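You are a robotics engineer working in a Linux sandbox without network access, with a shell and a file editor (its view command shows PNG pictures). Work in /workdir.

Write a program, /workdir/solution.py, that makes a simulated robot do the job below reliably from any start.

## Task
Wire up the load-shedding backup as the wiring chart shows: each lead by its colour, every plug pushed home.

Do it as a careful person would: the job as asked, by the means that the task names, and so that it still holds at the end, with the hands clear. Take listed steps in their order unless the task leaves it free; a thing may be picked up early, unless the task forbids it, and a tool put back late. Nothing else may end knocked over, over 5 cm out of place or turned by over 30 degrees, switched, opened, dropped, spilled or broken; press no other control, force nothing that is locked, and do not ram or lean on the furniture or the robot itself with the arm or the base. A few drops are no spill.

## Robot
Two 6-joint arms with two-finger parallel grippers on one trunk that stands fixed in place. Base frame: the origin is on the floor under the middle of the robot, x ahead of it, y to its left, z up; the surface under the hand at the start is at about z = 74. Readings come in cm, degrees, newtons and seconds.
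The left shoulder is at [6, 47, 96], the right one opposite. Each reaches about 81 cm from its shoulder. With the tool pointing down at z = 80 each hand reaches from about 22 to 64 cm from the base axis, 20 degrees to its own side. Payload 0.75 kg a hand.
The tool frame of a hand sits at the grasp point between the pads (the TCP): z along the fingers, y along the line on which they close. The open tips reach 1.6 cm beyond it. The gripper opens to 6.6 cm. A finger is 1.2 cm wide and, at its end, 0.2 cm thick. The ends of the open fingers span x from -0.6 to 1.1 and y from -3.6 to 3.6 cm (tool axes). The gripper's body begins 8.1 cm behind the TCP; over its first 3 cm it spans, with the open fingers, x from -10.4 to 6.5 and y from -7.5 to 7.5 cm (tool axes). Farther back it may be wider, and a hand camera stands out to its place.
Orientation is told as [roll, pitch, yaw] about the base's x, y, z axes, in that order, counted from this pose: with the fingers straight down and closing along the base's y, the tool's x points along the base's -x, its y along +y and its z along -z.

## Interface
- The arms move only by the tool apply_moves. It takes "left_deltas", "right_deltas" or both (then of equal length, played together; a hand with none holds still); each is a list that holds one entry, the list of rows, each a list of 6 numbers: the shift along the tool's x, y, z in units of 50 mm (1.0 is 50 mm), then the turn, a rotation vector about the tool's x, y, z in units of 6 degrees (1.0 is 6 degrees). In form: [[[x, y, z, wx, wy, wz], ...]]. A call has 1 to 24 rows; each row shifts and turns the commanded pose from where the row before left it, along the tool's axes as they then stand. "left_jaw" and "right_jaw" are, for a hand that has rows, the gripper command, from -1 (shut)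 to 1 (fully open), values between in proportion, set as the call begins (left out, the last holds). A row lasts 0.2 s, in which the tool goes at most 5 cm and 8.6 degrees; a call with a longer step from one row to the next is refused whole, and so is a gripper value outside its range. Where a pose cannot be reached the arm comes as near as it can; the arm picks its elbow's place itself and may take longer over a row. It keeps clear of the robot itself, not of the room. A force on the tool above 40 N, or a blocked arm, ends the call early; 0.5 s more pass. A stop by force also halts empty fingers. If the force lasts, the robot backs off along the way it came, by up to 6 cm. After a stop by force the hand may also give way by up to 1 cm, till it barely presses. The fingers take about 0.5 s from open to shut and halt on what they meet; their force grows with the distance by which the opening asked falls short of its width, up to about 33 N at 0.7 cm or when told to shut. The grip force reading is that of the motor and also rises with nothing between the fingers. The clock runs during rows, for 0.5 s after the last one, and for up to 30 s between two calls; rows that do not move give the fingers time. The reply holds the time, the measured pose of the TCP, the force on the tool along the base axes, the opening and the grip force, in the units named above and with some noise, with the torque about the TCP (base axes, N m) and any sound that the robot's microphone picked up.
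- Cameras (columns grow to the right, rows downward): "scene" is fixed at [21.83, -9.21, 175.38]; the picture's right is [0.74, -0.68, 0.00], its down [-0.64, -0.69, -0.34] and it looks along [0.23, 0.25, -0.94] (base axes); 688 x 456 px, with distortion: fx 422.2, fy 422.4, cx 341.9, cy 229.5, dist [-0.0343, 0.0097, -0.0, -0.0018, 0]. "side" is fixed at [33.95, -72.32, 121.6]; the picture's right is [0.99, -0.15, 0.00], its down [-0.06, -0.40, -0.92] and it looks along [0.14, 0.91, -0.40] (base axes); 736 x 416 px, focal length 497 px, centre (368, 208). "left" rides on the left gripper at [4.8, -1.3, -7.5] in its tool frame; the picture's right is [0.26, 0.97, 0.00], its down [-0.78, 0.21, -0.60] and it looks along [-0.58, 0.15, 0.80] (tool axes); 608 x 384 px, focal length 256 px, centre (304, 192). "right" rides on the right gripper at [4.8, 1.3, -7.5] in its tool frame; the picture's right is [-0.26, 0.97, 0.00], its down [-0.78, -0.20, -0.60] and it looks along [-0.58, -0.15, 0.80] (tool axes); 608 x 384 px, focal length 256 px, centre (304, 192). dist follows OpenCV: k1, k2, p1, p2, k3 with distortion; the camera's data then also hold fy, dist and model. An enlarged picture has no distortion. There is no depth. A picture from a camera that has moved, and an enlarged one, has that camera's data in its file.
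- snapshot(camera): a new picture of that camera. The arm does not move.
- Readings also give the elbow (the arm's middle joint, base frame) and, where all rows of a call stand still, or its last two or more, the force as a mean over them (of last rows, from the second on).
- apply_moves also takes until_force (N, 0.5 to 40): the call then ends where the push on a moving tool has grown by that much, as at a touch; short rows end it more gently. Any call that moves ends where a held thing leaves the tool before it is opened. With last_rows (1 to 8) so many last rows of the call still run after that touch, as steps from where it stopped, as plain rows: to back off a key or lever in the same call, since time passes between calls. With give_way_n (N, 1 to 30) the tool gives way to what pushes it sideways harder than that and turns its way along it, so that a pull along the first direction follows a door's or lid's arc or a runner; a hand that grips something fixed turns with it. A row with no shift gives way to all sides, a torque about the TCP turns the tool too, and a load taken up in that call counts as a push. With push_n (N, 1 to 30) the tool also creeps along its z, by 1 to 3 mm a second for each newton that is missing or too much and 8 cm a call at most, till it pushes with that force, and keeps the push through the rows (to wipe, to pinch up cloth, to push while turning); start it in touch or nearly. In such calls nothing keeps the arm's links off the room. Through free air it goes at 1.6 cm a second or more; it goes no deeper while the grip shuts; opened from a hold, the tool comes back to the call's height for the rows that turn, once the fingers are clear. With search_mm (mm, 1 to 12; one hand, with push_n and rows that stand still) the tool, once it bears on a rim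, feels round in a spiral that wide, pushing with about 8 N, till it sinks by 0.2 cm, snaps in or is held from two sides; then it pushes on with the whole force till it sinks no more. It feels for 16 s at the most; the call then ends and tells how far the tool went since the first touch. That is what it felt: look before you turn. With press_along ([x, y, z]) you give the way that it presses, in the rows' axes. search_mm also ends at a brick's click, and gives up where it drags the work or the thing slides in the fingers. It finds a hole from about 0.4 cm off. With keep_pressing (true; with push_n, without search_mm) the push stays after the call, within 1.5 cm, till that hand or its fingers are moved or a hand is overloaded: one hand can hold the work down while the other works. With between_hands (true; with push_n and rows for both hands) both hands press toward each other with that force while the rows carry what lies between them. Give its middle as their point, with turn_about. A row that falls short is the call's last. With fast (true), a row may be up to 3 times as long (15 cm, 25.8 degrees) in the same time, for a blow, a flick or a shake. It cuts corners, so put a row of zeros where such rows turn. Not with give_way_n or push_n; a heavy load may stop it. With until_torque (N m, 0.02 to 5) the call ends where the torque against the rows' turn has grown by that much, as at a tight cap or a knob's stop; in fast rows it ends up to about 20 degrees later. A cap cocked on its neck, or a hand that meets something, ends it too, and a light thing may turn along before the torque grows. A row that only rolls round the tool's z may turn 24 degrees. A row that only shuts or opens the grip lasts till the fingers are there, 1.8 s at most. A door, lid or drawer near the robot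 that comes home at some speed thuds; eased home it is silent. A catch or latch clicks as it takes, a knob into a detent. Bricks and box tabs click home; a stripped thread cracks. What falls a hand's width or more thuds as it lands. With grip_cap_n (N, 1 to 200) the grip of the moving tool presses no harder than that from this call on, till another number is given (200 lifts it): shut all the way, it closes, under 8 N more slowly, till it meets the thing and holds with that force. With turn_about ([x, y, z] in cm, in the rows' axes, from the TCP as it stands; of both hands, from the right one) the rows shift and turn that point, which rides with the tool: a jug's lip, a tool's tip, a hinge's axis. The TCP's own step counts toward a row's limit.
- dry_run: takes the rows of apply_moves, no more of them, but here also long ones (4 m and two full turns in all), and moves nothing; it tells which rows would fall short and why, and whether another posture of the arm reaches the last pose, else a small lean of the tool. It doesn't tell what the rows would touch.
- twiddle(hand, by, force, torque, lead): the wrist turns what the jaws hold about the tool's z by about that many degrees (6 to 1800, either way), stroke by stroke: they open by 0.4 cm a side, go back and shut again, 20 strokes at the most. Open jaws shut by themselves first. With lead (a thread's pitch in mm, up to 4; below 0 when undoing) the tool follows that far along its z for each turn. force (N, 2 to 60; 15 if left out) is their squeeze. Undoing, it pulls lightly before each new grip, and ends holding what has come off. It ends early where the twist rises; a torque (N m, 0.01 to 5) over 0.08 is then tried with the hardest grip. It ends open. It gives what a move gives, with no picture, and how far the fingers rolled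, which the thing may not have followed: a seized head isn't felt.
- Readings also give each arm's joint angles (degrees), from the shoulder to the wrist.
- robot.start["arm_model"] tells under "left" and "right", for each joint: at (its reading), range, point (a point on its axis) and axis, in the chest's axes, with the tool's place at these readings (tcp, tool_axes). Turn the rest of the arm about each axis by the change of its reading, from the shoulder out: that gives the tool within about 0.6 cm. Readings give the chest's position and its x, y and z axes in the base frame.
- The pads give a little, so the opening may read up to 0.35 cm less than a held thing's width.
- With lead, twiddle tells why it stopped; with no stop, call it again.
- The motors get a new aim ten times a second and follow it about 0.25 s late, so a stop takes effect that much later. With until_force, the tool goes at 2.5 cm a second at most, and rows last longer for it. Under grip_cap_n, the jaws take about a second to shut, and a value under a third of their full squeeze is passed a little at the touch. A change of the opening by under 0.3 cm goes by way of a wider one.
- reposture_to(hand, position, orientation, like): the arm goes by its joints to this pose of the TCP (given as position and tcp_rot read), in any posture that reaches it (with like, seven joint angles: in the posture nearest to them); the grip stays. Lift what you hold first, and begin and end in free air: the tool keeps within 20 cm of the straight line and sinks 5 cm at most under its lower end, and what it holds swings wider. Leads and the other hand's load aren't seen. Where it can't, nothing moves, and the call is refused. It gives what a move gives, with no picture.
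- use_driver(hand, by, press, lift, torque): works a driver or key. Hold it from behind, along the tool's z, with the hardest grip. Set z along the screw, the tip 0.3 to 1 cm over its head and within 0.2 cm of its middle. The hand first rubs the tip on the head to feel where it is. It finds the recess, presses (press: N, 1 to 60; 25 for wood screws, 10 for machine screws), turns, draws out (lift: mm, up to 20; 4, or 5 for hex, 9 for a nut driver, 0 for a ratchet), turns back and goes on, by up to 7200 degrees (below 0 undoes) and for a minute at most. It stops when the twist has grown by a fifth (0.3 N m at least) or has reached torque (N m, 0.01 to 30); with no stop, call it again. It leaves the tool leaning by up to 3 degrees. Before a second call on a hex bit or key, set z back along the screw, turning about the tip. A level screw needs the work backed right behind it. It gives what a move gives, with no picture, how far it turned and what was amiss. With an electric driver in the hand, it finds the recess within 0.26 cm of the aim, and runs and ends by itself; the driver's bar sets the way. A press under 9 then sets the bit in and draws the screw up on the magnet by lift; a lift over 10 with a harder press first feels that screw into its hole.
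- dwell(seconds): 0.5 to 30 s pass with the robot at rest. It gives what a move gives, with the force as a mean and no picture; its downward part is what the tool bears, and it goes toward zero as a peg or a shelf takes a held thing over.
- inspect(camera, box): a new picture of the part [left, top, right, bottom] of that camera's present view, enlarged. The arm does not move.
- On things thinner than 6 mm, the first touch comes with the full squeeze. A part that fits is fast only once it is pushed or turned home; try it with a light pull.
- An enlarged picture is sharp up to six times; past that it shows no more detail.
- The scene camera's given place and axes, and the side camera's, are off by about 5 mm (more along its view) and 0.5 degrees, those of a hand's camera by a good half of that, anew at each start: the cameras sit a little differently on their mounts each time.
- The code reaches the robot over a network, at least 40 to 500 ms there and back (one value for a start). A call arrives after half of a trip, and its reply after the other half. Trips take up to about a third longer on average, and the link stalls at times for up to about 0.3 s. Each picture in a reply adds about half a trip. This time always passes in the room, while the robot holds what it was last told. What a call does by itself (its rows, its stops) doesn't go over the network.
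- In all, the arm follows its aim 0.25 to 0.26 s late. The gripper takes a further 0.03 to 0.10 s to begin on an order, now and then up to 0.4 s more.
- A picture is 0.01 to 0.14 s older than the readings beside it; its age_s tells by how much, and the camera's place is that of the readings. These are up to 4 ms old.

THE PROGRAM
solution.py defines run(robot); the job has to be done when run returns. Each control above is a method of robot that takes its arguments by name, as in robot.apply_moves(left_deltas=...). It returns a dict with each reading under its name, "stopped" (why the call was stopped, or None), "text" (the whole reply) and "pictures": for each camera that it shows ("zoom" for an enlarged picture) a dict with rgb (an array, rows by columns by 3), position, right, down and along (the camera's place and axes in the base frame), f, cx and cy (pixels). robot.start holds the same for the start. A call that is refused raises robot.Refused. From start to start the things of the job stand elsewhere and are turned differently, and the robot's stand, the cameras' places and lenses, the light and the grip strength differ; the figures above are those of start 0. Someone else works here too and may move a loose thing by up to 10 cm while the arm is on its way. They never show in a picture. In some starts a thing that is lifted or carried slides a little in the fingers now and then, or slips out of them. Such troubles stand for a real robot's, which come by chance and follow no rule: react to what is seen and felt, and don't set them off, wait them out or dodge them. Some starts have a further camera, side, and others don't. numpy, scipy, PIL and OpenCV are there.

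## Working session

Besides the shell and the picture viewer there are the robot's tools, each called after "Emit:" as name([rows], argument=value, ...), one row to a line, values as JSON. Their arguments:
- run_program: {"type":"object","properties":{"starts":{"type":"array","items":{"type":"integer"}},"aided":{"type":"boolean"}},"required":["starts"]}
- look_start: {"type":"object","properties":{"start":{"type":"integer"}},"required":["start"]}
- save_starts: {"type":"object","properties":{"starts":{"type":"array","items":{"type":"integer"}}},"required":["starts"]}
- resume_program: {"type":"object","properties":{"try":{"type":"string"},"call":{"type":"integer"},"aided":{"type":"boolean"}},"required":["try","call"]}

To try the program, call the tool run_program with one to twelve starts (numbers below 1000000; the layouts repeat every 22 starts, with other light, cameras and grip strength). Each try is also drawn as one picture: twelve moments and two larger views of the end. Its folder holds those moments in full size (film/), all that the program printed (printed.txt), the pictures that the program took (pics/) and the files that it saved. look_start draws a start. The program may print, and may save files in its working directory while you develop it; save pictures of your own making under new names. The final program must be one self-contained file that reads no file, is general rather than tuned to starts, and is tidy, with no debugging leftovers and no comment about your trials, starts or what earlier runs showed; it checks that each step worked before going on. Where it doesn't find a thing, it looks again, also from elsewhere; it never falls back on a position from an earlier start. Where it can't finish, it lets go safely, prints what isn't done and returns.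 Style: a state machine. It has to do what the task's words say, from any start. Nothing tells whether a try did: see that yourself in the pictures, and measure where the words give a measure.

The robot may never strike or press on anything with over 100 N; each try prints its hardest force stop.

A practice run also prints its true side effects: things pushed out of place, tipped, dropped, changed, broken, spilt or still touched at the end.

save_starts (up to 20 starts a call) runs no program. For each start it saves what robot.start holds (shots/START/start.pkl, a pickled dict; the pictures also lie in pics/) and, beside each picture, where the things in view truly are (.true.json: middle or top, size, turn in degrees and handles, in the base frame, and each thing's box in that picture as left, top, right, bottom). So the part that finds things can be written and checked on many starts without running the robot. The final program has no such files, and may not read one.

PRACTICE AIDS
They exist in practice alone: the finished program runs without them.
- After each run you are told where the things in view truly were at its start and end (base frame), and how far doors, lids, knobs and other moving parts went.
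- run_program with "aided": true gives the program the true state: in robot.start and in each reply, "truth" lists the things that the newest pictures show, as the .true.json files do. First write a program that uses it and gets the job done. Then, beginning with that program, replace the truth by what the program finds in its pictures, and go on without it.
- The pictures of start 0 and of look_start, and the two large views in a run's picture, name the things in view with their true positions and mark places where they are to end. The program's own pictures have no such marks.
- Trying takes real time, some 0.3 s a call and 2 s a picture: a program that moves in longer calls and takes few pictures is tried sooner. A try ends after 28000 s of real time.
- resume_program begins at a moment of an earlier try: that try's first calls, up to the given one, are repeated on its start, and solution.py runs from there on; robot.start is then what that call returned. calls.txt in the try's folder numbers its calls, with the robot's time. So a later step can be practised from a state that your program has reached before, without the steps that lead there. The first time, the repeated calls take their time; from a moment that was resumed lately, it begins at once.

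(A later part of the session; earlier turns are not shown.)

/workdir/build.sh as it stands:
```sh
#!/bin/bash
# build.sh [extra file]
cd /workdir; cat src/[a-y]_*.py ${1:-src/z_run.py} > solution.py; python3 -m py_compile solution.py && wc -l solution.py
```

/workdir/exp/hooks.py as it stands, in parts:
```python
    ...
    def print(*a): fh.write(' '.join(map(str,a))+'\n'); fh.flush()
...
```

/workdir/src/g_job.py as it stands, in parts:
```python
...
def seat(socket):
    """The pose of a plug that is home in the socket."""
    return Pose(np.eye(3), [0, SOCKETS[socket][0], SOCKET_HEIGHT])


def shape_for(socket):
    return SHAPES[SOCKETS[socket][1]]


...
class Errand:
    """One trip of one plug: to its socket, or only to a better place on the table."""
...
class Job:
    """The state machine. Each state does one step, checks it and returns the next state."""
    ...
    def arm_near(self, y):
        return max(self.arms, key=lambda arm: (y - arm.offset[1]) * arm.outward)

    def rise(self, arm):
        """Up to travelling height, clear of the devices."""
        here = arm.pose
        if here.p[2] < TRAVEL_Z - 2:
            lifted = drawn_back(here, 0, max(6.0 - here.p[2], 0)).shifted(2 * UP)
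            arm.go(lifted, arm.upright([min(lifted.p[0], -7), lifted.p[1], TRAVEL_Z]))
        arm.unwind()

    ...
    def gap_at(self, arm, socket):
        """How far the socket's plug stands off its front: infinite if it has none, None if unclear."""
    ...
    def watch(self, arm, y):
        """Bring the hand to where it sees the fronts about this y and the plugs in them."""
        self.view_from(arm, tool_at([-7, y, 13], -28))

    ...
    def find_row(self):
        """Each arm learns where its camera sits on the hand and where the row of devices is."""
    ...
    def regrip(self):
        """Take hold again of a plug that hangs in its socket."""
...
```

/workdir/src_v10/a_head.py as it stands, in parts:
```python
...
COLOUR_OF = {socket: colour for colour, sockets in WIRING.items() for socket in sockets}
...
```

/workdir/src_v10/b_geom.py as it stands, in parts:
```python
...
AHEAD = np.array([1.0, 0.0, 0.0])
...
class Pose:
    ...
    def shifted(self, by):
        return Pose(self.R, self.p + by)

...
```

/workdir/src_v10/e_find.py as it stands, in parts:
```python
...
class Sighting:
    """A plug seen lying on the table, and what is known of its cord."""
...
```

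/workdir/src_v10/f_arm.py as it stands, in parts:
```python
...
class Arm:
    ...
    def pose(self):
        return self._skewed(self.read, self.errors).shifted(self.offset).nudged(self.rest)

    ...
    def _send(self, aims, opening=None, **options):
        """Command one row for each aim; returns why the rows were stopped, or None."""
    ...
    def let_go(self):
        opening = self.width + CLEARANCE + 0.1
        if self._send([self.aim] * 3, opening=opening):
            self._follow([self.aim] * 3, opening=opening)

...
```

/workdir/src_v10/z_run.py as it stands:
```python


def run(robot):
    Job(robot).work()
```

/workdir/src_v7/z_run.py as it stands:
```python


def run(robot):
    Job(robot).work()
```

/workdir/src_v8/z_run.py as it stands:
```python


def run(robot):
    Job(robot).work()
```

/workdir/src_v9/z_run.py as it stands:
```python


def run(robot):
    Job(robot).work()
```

View /workdir/tmp/m.jpg

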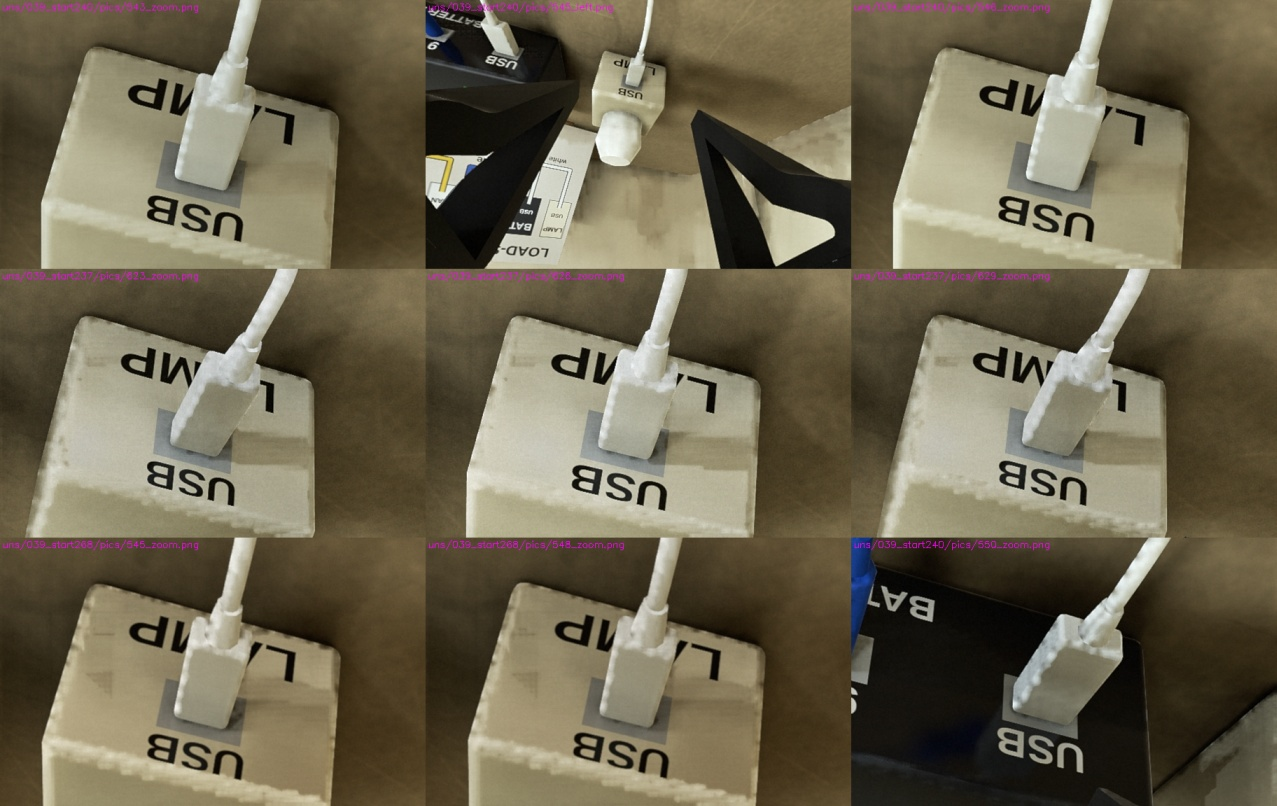

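```bash
cd /workdir && cp solution.py final_v10.py && cat exp/dbg.py; sed -n 1,200p exp/hooks.py | cut -c1-170; cat exp/res.json; tail -3 runs/039_start237/calls.txt; tail -3 runs/038_start233/calls.txt
```

```text
# ---- development only
import sys as _sys
_sys.path.insert(0,'/workdir/exp')
import hooks as _h
def run(robot):
    _h.run(globals(),robot)
import numpy as np, cv2, pickle, os, functools, traceback, time
from scipy.spatial.transform import Rotation
STATES='find_row survey search_sockets choose study plan unthread stage locate locate_cord pick pinch carry put_down align push release regrip check recover finish'.split
def run(G,robot,tmax=2500,**kw):
    fh=open('trace.txt','w')
    def print(*a): fh.write(' '.join(map(str,a))+'\n'); fh.flush()
    G['print']=print
    np.set_printoptions(suppress=True,precision=2,linewidth=200)
    Job,Arm,Outline,Fronts,Scene=G['Job'],G['Arm'],G['Outline'],G['Fronts'],G['Scene']
    os.makedirs('dbg',exist_ok=True); st={'n':0,'state':'','calls':0,'panel':0,'sup':0}; LOG=[]
    f2=lambda a:'['+' '.join('%.2f'%v for v in a)+']'
    f1=lambda a:'['+' '.join('%.1f'%v for v in a)+']'
    ang=lambda P:Rotation.from_matrix(P.R).as_euler('xyz',degrees=True)
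    def wrap(cls,name):
        def deco(g):
            f=getattr(cls,name); setattr(cls,name,functools.wraps(f)(lambda *a,**k:g(f,*a,**k)))
        return deco
    for name in [n for n in STATES if hasattr(Job,n)]:
        def g(f,self,name=name):
            st['state']=name; e=self.errand; t=max(a.reply['time_s'] for a in self.arms)
            if t>tmax and name=='choose': print('TMAX'); return self.finish
            if name=='plan': print(f'== {e.plug.colour} -> {e.socket if e.aside is None else round(e.aside)} at',f1(e.plug.middle[:2]),'h %.0f'%e.plug.pose.heading,'t',t,
            elif name in('pick','pinch'): print(' '+name,e.arm.side,e.pitch,'at',f1(e.spots[0].frame.p if e.spots else e.plug.middle),'h %.0f sc %.2f'%(e.start.heading,e.
            elif name=='push' and abs(e.goal.tilt)>1: print('   rolled %.0f'%e.goal.tilt)
            elif name=='carry' and (e.spots or e.plug.tilt or not e.holds()): print('   width',e.arm.width)
            elif name not in('choose','align','carry','push','release','locate','locate_cord','put_down','study','stage'): print('--',name,'t',t,'pic',st['n'])
            return f(self)
        wrap(Job,name)(g)
    def save(v): cv2.imwrite(f'dbg/{v.n:03d}.jpg',v.im,[cv2.IMWRITE_JPEG_QUALITY,85])
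    @wrap(Arm,'look')
    def _(f,self,*a,**k):
        v=f(self,*a,**k); st['n']+=1; v.n=st['n']; v.im=np.ascontiguousarray(v.rgb[...,::-1]).copy()
        cv2.putText(v.im,f"{v.n} {st['state']} {self.side}",(3,378),0,.5,(255,0,255)); save(v); j=st['job']; e=j.errand
        LOG.append(dict(n=v.n,call=st['calls'],state=st['state'],side=self.side,rgb=cv2.imencode('.png',v.rgb)[1],f=v.f,c=v.centre,R=v.pose.R,p=v.pose.p,tR=self.pose.R,tp
        return v
    @wrap(Job,'take_bearings')
    def _(f,self,arm,v,*a,**k):
        p0=arm.pose; r=f(self,arm,v,*a,**k); LOG[v.n-1].update(R2=v.pose.R,p2=v.pose.p,agree=st['panel'])
        if st['state']=='align': print('   bear n%d'%st['panel'],f2(arm.pose.p-p0.p),'pic',v.n)
        return r
    @wrap(Outline,'fit')
    def _(f,self,pose,prior,spread,*a,**k):
        P,s=f(self,pose,prior,spread,*a,**k); v=self.view
        LOG[v.n-1]['fits'].append((self.shape.kind,pose.R,pose.p,P.R,P.p,s,v.pose.R,v.pose.p))
        if s>.45 or st['state'] not in('survey','locate','study'):
            for part in (self.shape.body,self.shape.boot): cv2.polylines(v.im,[(self._hull(part,P)[1]*16).round().astype(np.int32)],True,(255,0,255),1,cv2.LINE_AA,4)
            cv2.putText(v.im,'%.2f'%s,tuple((v.project(P.p)+[15,0]).astype(int).tolist()),0,.45,(255,255,0)); save(v)
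        st['sup']=s; st['fit']=P
        return P,s
    @wrap(Outline,'best_fit')
    def _(f,self,*a,**k):
        r=f(self,*a,**k); st['sup']=r[1]
        if st['state']=='pick': d=a[0].inverse()@r[0]; print('   close s%.2f'%r[1],f2(d(self.shape.middle)-self.shape.middle),f1(ang(d)),'pic',st['n'])
        return r
    fa=G['from_above']
    def from_above(views,hidden,y):
        v=fa(views,hidden,y); st['n']+=1; v.n=st['n']; v.im=np.ascontiguousarray(v.rgb[...,::-1]).copy(); j=st['job']
        cv2.putText(v.im,f"{v.n} {st['state']} y{y:.0f} t{j.active.reply['time_s']:.0f}",(3,410),0,.6,(255,0,255),2); save(v)
        LOG.append(dict(n=v.n,call=st['calls'],state='top',side=j.active.side,rgb=cv2.imencode('.png',v.rgb)[1],f=v.f,c=v.centre,R=v.pose.R,p=v.pose.p,fits=[],home=set(j.
        return v
    G['from_above']=from_above
    @wrap(Scene,'covers')
    def _(f,self,plug):
        r=f(self,plug); v=self.view
        if plug.cord: cv2.polylines(v.im,[v.project([s.frame.p for s in plug.cord]).round().astype(np.int32)],False,(0,0,0),1)
        for s in plug.cord:
            if any(b==s.behind for b,_ in r): cv2.circle(v.im,tuple(v.project(s.frame.p).round().astype(int).tolist()),9,(255,255,0),1)
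        save(v); return r
    @wrap(Scene,'cord_near')
    def _(f,self,colour,spot):
        r=f(self,colour,spot); v=self.view
        for s,c in ((spot,(0,0,0)),(r,(0,255,255))):
            if s: cv2.polylines(v.im,[v.project(s.frame(np.array([[-1,-1,0],[1,-1,0],[1,1,0],[-1,1,0]])*[1.2,1.3,0])).round().astype(np.int32)],True,c,1)
        save(v); print('   cord',r and (f2((spot.frame.inverse()@r.frame).p[:2]),'clutter %.2f'%self.clutter(colour,r)),'behind %.1f'%spot.behind,'pic',v.n); return r
    @wrap(Scene,'tangle')
    def _(f,self,plug,*a,**k):
        r=f(self,plug,*a,**k)
        if r>.15: print('   ENTANGLED %.2f'%r,'pic',st['n'])
        return r
    @wrap(Fronts,'fit')
    def _(f,self,*a,**k):
        r=f(self,*a,**k); st['panel']=r[2]; return r
    @wrap(Job,'see_closely')
    def _(f,self,plug):
        t=plug.tilt; r=f(self,plug)
        if t or plug.tilt: print('   TILT %.0f -> %.0f'%(t,plug.tilt),'z %.2f'%r(plug.shape.middle)[2],'pic',st['n'])
        return r
    @wrap(Job,'measure_hold')
    def _(f,self,*a,**k):
        e=self.errand
        try: return f(self,*a,**k)
        finally:
            d=e.shape.grasp(e.pitch)@e.held; P=e.arm.pose@e.held
            print('   hold s%.2f'%st['sup'],f2(d.p),'pitch %.0f'%ang(d)[1],'nose',f2(P([e.shape.nose,0,0])-G['seat'](e.socket).p),f1(ang(P)),'pic',st['n'])
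    @wrap(Job,'gap_at')
    def _(f,self,arm,socket,*a,**k):
        r=f(self,arm,socket,*a,**k); LOG[-1]['socket']=socket; print('   gap',socket,r if r is None else '%.2f'%r,'n%d s%.2f'%(st['panel'],st['sup']),'pic',st['n']); retu
    @wrap(Arm,'press')
    def _(f,self,*a,**k):
        e=st['job'].errand; e0=self.pose.p-e.hand_for(0).p if e.held else self.pose.p; p0=self.pose.p; t0=self.reply['time_s']; r=f(self,*a,**k)
        print('   press',a,'from',f2(e0),'went',f2(self.pose.p-p0),'SNAP' if r else 'no','%.0fs'%(self.reply['time_s']-t0),'q45',self.angles[4:6],'' if r else (self.reply
    @wrap(Arm,'_send')
    def _(f,self,aims,*a,**k):
        n=len(self.sounds); r=f(self,aims,*a,**k); st['calls']+=(len(aims)+23)//24
        if self.sounds[n:] and 'push_n' not in k: print('   !!',st['state'],self.sounds[n:],'call',st['calls'])
        return r
    @wrap(Arm,'_follow')
    def _(f,self,aims,*a,**k):
        bad=True
        try:
            r=f(self,aims,*a,**k); m=aims[-1].minus(self.read); bad=np.linalg.norm(m[:3])>3.6 or np.linalg.norm(m[3:])>.14; return r
        finally:
            if bad: print('   miss',st['state'],f2(aims[-1].minus(self.read)),'at',f1(self.pose.p),'rows',len(aims),'call',st['calls'],'q',self.angles,'|',' '.join(l for 
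    @wrap(Arm,'unwind')
    def _(f,self):
        r=self.reply; p=self.read; f(self)
        if r is not self.reply: st['calls']+=1; print('   unwound',f2(self.read.minus(p)),'lag',f2(self.aim.minus(self.read)),'%.1fs'%(self.reply['time_s']-r['time_s']),s
    @wrap(Arm,'_picture')
    def _(f,self,*a,**k):
        st['calls']+=1; return f(self,*a,**k)
    resumed='arm_model' not in robot.start or robot.start['time_s']>0.5
    if resumed:
        import json
        cfg=min(json.load(open('/workdir/exp/res.json')),key=lambda c:abs(c['t']-robot.start['time_s'])); s0=pickle.load(open('/workdir/shots/%d/start.pkl'%cfg['layout'],
        rd=real.dwell(seconds=1.0); rd=dict(rd); rd['arm_model']=s0['arm_model']; rd['pictures']={s:real.snapshot(camera=s)['pictures'][s] for s in('left','right')}
        rd.setdefault('chest position',s0['chest position'])
        class Wrapped:
            start=rd
            def __getattr__(s,n): return getattr(real,n)
        robot=Wrapped(); tmax=rd['time_s']+cfg.get('dur',600)
    st['job']=j=Job(robot); t0=time.process_time()
    if resumed:
        j.home=set(G['SOCKETS'])-set(cfg['open']); j.checked=False
        for a in j.arms: a.adrift=True; a.unwind()
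        @wrap(Fronts,'search')
        def _(f,self,v): r=f(self,v); return r[0],r[1],r[2]*2
        if not cfg.get('check'): j.check=j.finish
    try: j.work()
    except Exception: print(traceback.format_exc()[-1200:])
    finally: print('END t',max(a.reply['time_s'] for a in j.arms),'pics',st['n'],'cpu %.0f'%(time.process_time()-t0),'home',len(j.home)); pickle.dump(LOG,open('log.pkl','
[{"t":1213,"layout":0,"open":["LAMP USB"],"dur":300}]
592 939.6 s snapshot
593 940.0 s inspect
594 942.5 s apply_moves
504 744.8 s snapshot
505 745.1 s inspect
506 747.3 s apply_moves
```

```bash
cd /workdir && cat > exp/pull.py <<'EOF'

# ---- development only: pull on seated plugs and listen for the latch
import sys as _sys
_sys.path.insert(0,'/workdir/exp')
import hooks as _h
def _work(self):
    self.find_row()
    for socket in ("LAMP USB","BATTERY 12 V","FIBRE 9 V","ROUTER WAN"):
        try:
            y=seat(socket).p[1]; arm=self.arm_near(y); self.watch(arm,y); gap=self.gap_at(arm,socket)
            self.home.discard(socket)
            self.errand=Errand(Sighting(COLOUR_OF[socket],shape_for(socket),seat(socket)),socket)
            n=[len(a.sounds) for a in self.arms]
            self.regrip(); arm=self.errand.arm
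            print("PULL",socket,"gap",gap,"gripped",arm.side,[a.sounds[k:] for a,k in zip(self.arms,n)])
            p0=arm.pose.p; f0=np.array(arm.reply[f"{arm.side}_contact_force"])
            for k in range(10):
                m=len(arm.sounds)
                arm._send([arm.aim.shifted(-0.15*(i+1)*AHEAD) for i in range(2)]+[arm.aim.shifted(-0.3*AHEAD)]*2)
                print("  asked %.1f"%(0.3*k+0.3),"moved",np.round(arm.pose.p-p0,2),"force",np.array(arm.reply[f"{arm.side}_contact_force"])-f0,arm.sounds[m:])
                if (p0-arm.pose.p)[0]>1.2: break
            arm.let_go(); self.errand.held=None; self.rise(arm)
        except Setback as e:
            print("Setback",e); self.active.let_go(); self.rise(self.active)
Job.work=_work
def run(robot):
    _h.run(globals(),robot)
EOF
echo '[{"t":942.5,"layout":17,"open":[],"dur":600},{"t":747.3,"layout":13,"open":[],"dur":600}]' > exp/res.json; ./build.sh exp/pull.py
```

```text
1980 solution.py
```

Emit:
resume_program(try="runs/039_start237", call=594)

```text
start 237: the program ran to its end; ended at 1074 s after 100 calls; force stops 0; side effects: none; picture: runs/040_start237/film.png
truly, at the start (base frame, cm): blue lead middle [37.7, 28.3, 74.2]; blue plug middle [49.1, 33.3, 74.6], turned -88.0 degrees; blue plug middle [49.5, 24.1, 74.6], turned -88.0 degrees; white lead middle [31.1, 4.1, 74.4]; white plug middle [41.5, 11.3, 74.4], turned -75.0 degrees; white plug middle [43.0, 2.5, 74.5], turned -74.0 degrees; red lead middle [31.2, -6.1, 74.4]; red plug middle [42.5, -3.6, 74.6], turned -103.0 degrees; red plug middle [42.8, -12.3, 74.6], turned -101.0 degrees; green lead middle [27.8, -24.5, 74.2]; green plug middle [38.3, -17.3, 74.6], turned -77.0 degrees; green plug middle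 [40.4, -26.3, 74.6], turned -77.0 degrees; yellow lead middle [30.2, -50.0, 74.3]; yellow plug middle [37.7, -39.9, 74.6], turned -58.0 degrees; yellow plug middle [42.6, -47.6, 74.6], turned -58.0 degrees
truly, at the end (base frame, cm): blue lead middle [40.7, 1.2, 75.1]; blue plug middle [52.6, 8.5, 77.8], turned -90.0 degrees; blue plug middle [50.9, -8.5, 74.7], turned -102.0 degrees; white lead middle [40.7, 19.6, 75.1]; white plug middle [51.3, 26.5, 74.5], turned -94.0 degrees; white plug middle [52.6, 14.5, 77.8], turned -90.0 degrees; red lead middle [42.5, -12.8, 75.2]; red plug middle [52.6, -23.5, 77.8], turned 90.0 degrees; red plug middle [51.9, 1.8, 74.6], turned 133.0 degrees; green lead middle [41.3, -41.1, 75.7]; green plug middle [52.8, -35.5, 77.7], turned -89.0 degrees; green plug middle [52.8, -47.0, 77.8], turned -90.0 degrees; yellow lead middle [40.7, -20.2, 75.0]; yellow plug middle [52.8, -14.0, 77.8], turned -90.0 degrees; yellow plug middle [51.3, -29.3, 74.6], turned -106.0 degrees
```

```bash
cd /workdir && ./build.sh && md5sum solution.py final_v10.py && cut -c1-170 runs/040_start237/trace.txt
```

```text
1957 solution.py
268f7186fd7982f2b20fd4dda0f3a4d0  solution.py
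268f7186fd7982f2b20fd4dda0f3a4d0  final_v10.py
   unwound [-0.02 0.00 -0.02 0.00 0.00 0.00] lag [0.02 0.00 0.02 -0.00 -0.00 -0.00] 1.3s None
   unwound [0.01 0.02 0.04 0.00 0.00 0.00] lag [-0.01 -0.02 -0.04 -0.00 -0.00 -0.00] 2.1s None
-- find_row t 946.2 pic 0
   gap LAMP USB 0.07 n17 s0.72 pic 9
-- regrip t 968.7 pic 9
PULL LAMP USB gap 0.06825897486207091 gripped left [[], []]
  asked 0.3 moved [ 0.   -0.01 -0.01] force [ 1.6 -0.4  0.4] []
  asked 0.6 moved [ 0.   -0.02 -0.04] force [ 7.3 -1.8  2.7] []
  asked 0.9 moved [-0.04 -0.02 -0.03] force [18.8 -3.8 -2.6] []
  asked 1.2 moved [-0.21  0.   -0.02] force [18.8 -6.1 -3.2] []
   !! regrip ['pop'] call 36
  asked 1.5 moved [-0.68 -0.05 -0.04] force [11.6 -3.9  0.4] ['pop']
  asked 1.8 moved [-1.5   0.1  -0.58] force [10.5 -3.  -3.6] []
   gap BATTERY 12 V 0.08 n39 s1.00 pic 12
-- regrip t 995.0 pic 12
PULL BATTERY 12 V gap 0.07967211534773573 gripped left [[], []]
  asked 0.3 moved [ 0.   -0.02  0.  ] force [ 2.9 -2.9  3.1] []
  asked 0.6 moved [-0.01 -0.04 -0.04] force [ 9.  -8.6  6.1] []
  asked 0.9 moved [-0.02 -0.03 -0.04] force [13.6 -9.5  4.1] []
  asked 1.2 moved [-0.24 -0.01 -0.05] force [ 17.4 -14.4   2.7] []
   !! regrip ['pop'] call 55
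  asked 1.5 moved [-0.84 -0.03 -0.09] force [ 8.8 -8.7  4.6] ['pop']
  asked 1.8 moved [-1.4  -0.02 -0.47] force [ 4.3 -5.7  0.3] []
   gap FIBRE 9 V -0.11 n44 s1.00 pic 15
-- regrip t 1025.1 pic 15
PULL FIBRE 9 V gap -0.10530150443967322 gripped right [[], []]
  asked 0.3 moved [ 0.   -0.   -0.01] force [3.9 4.6 1.8] []
  asked 0.6 moved [-0.01 -0.03 -0.04] force [10.1  9.   3.8] []
  asked 0.9 moved [-0.02 -0.04 -0.04] force [14.7 11.1  1. ] []
  asked 1.2 moved [-0.29 -0.05 -0.03] force [14.8 11.9  1.4] []
   !! regrip ['pop'] call 75
  asked 1.5 moved [-0.82 -0.   -0.07] force [7.5 7.8 3.6] ['pop']
  asked 1.8 moved [-1.47 -0.27 -0.65] force [ 6.3  5.8 -0.6] []
   gap ROUTER WAN 0.08 n22 s1.00 pic 18
-- regrip t 1050.4 pic 18
PULL ROUTER WAN gap 0.0753188808252021 gripped right [[], []]
  asked 0.3 moved [ 0.   -0.01 -0.02] force [3.3 0.7 4.8] []
  asked 0.6 moved [-0.01 -0.02 -0.01] force [12.5  3.9  1.3] []
  asked 0.9 moved [-0.12 -0.06 -0.02] force [16.1  4.4  0.1] []
  asked 1.2 moved [-0.56 -0.06 -0.04] force [12.   4.   2.9] []
  asked 1.5 moved [-0.85 -0.05 -0.04] force [11.7  2.7  2.1] []
   !! regrip ['pop'] call 95
  asked 1.8 moved [-1.51 -0.13 -0.31] force [ 6.6  1.7 -2.6] ['pop']
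END t 1074.1 pics 19 cpu 6 home 6
```

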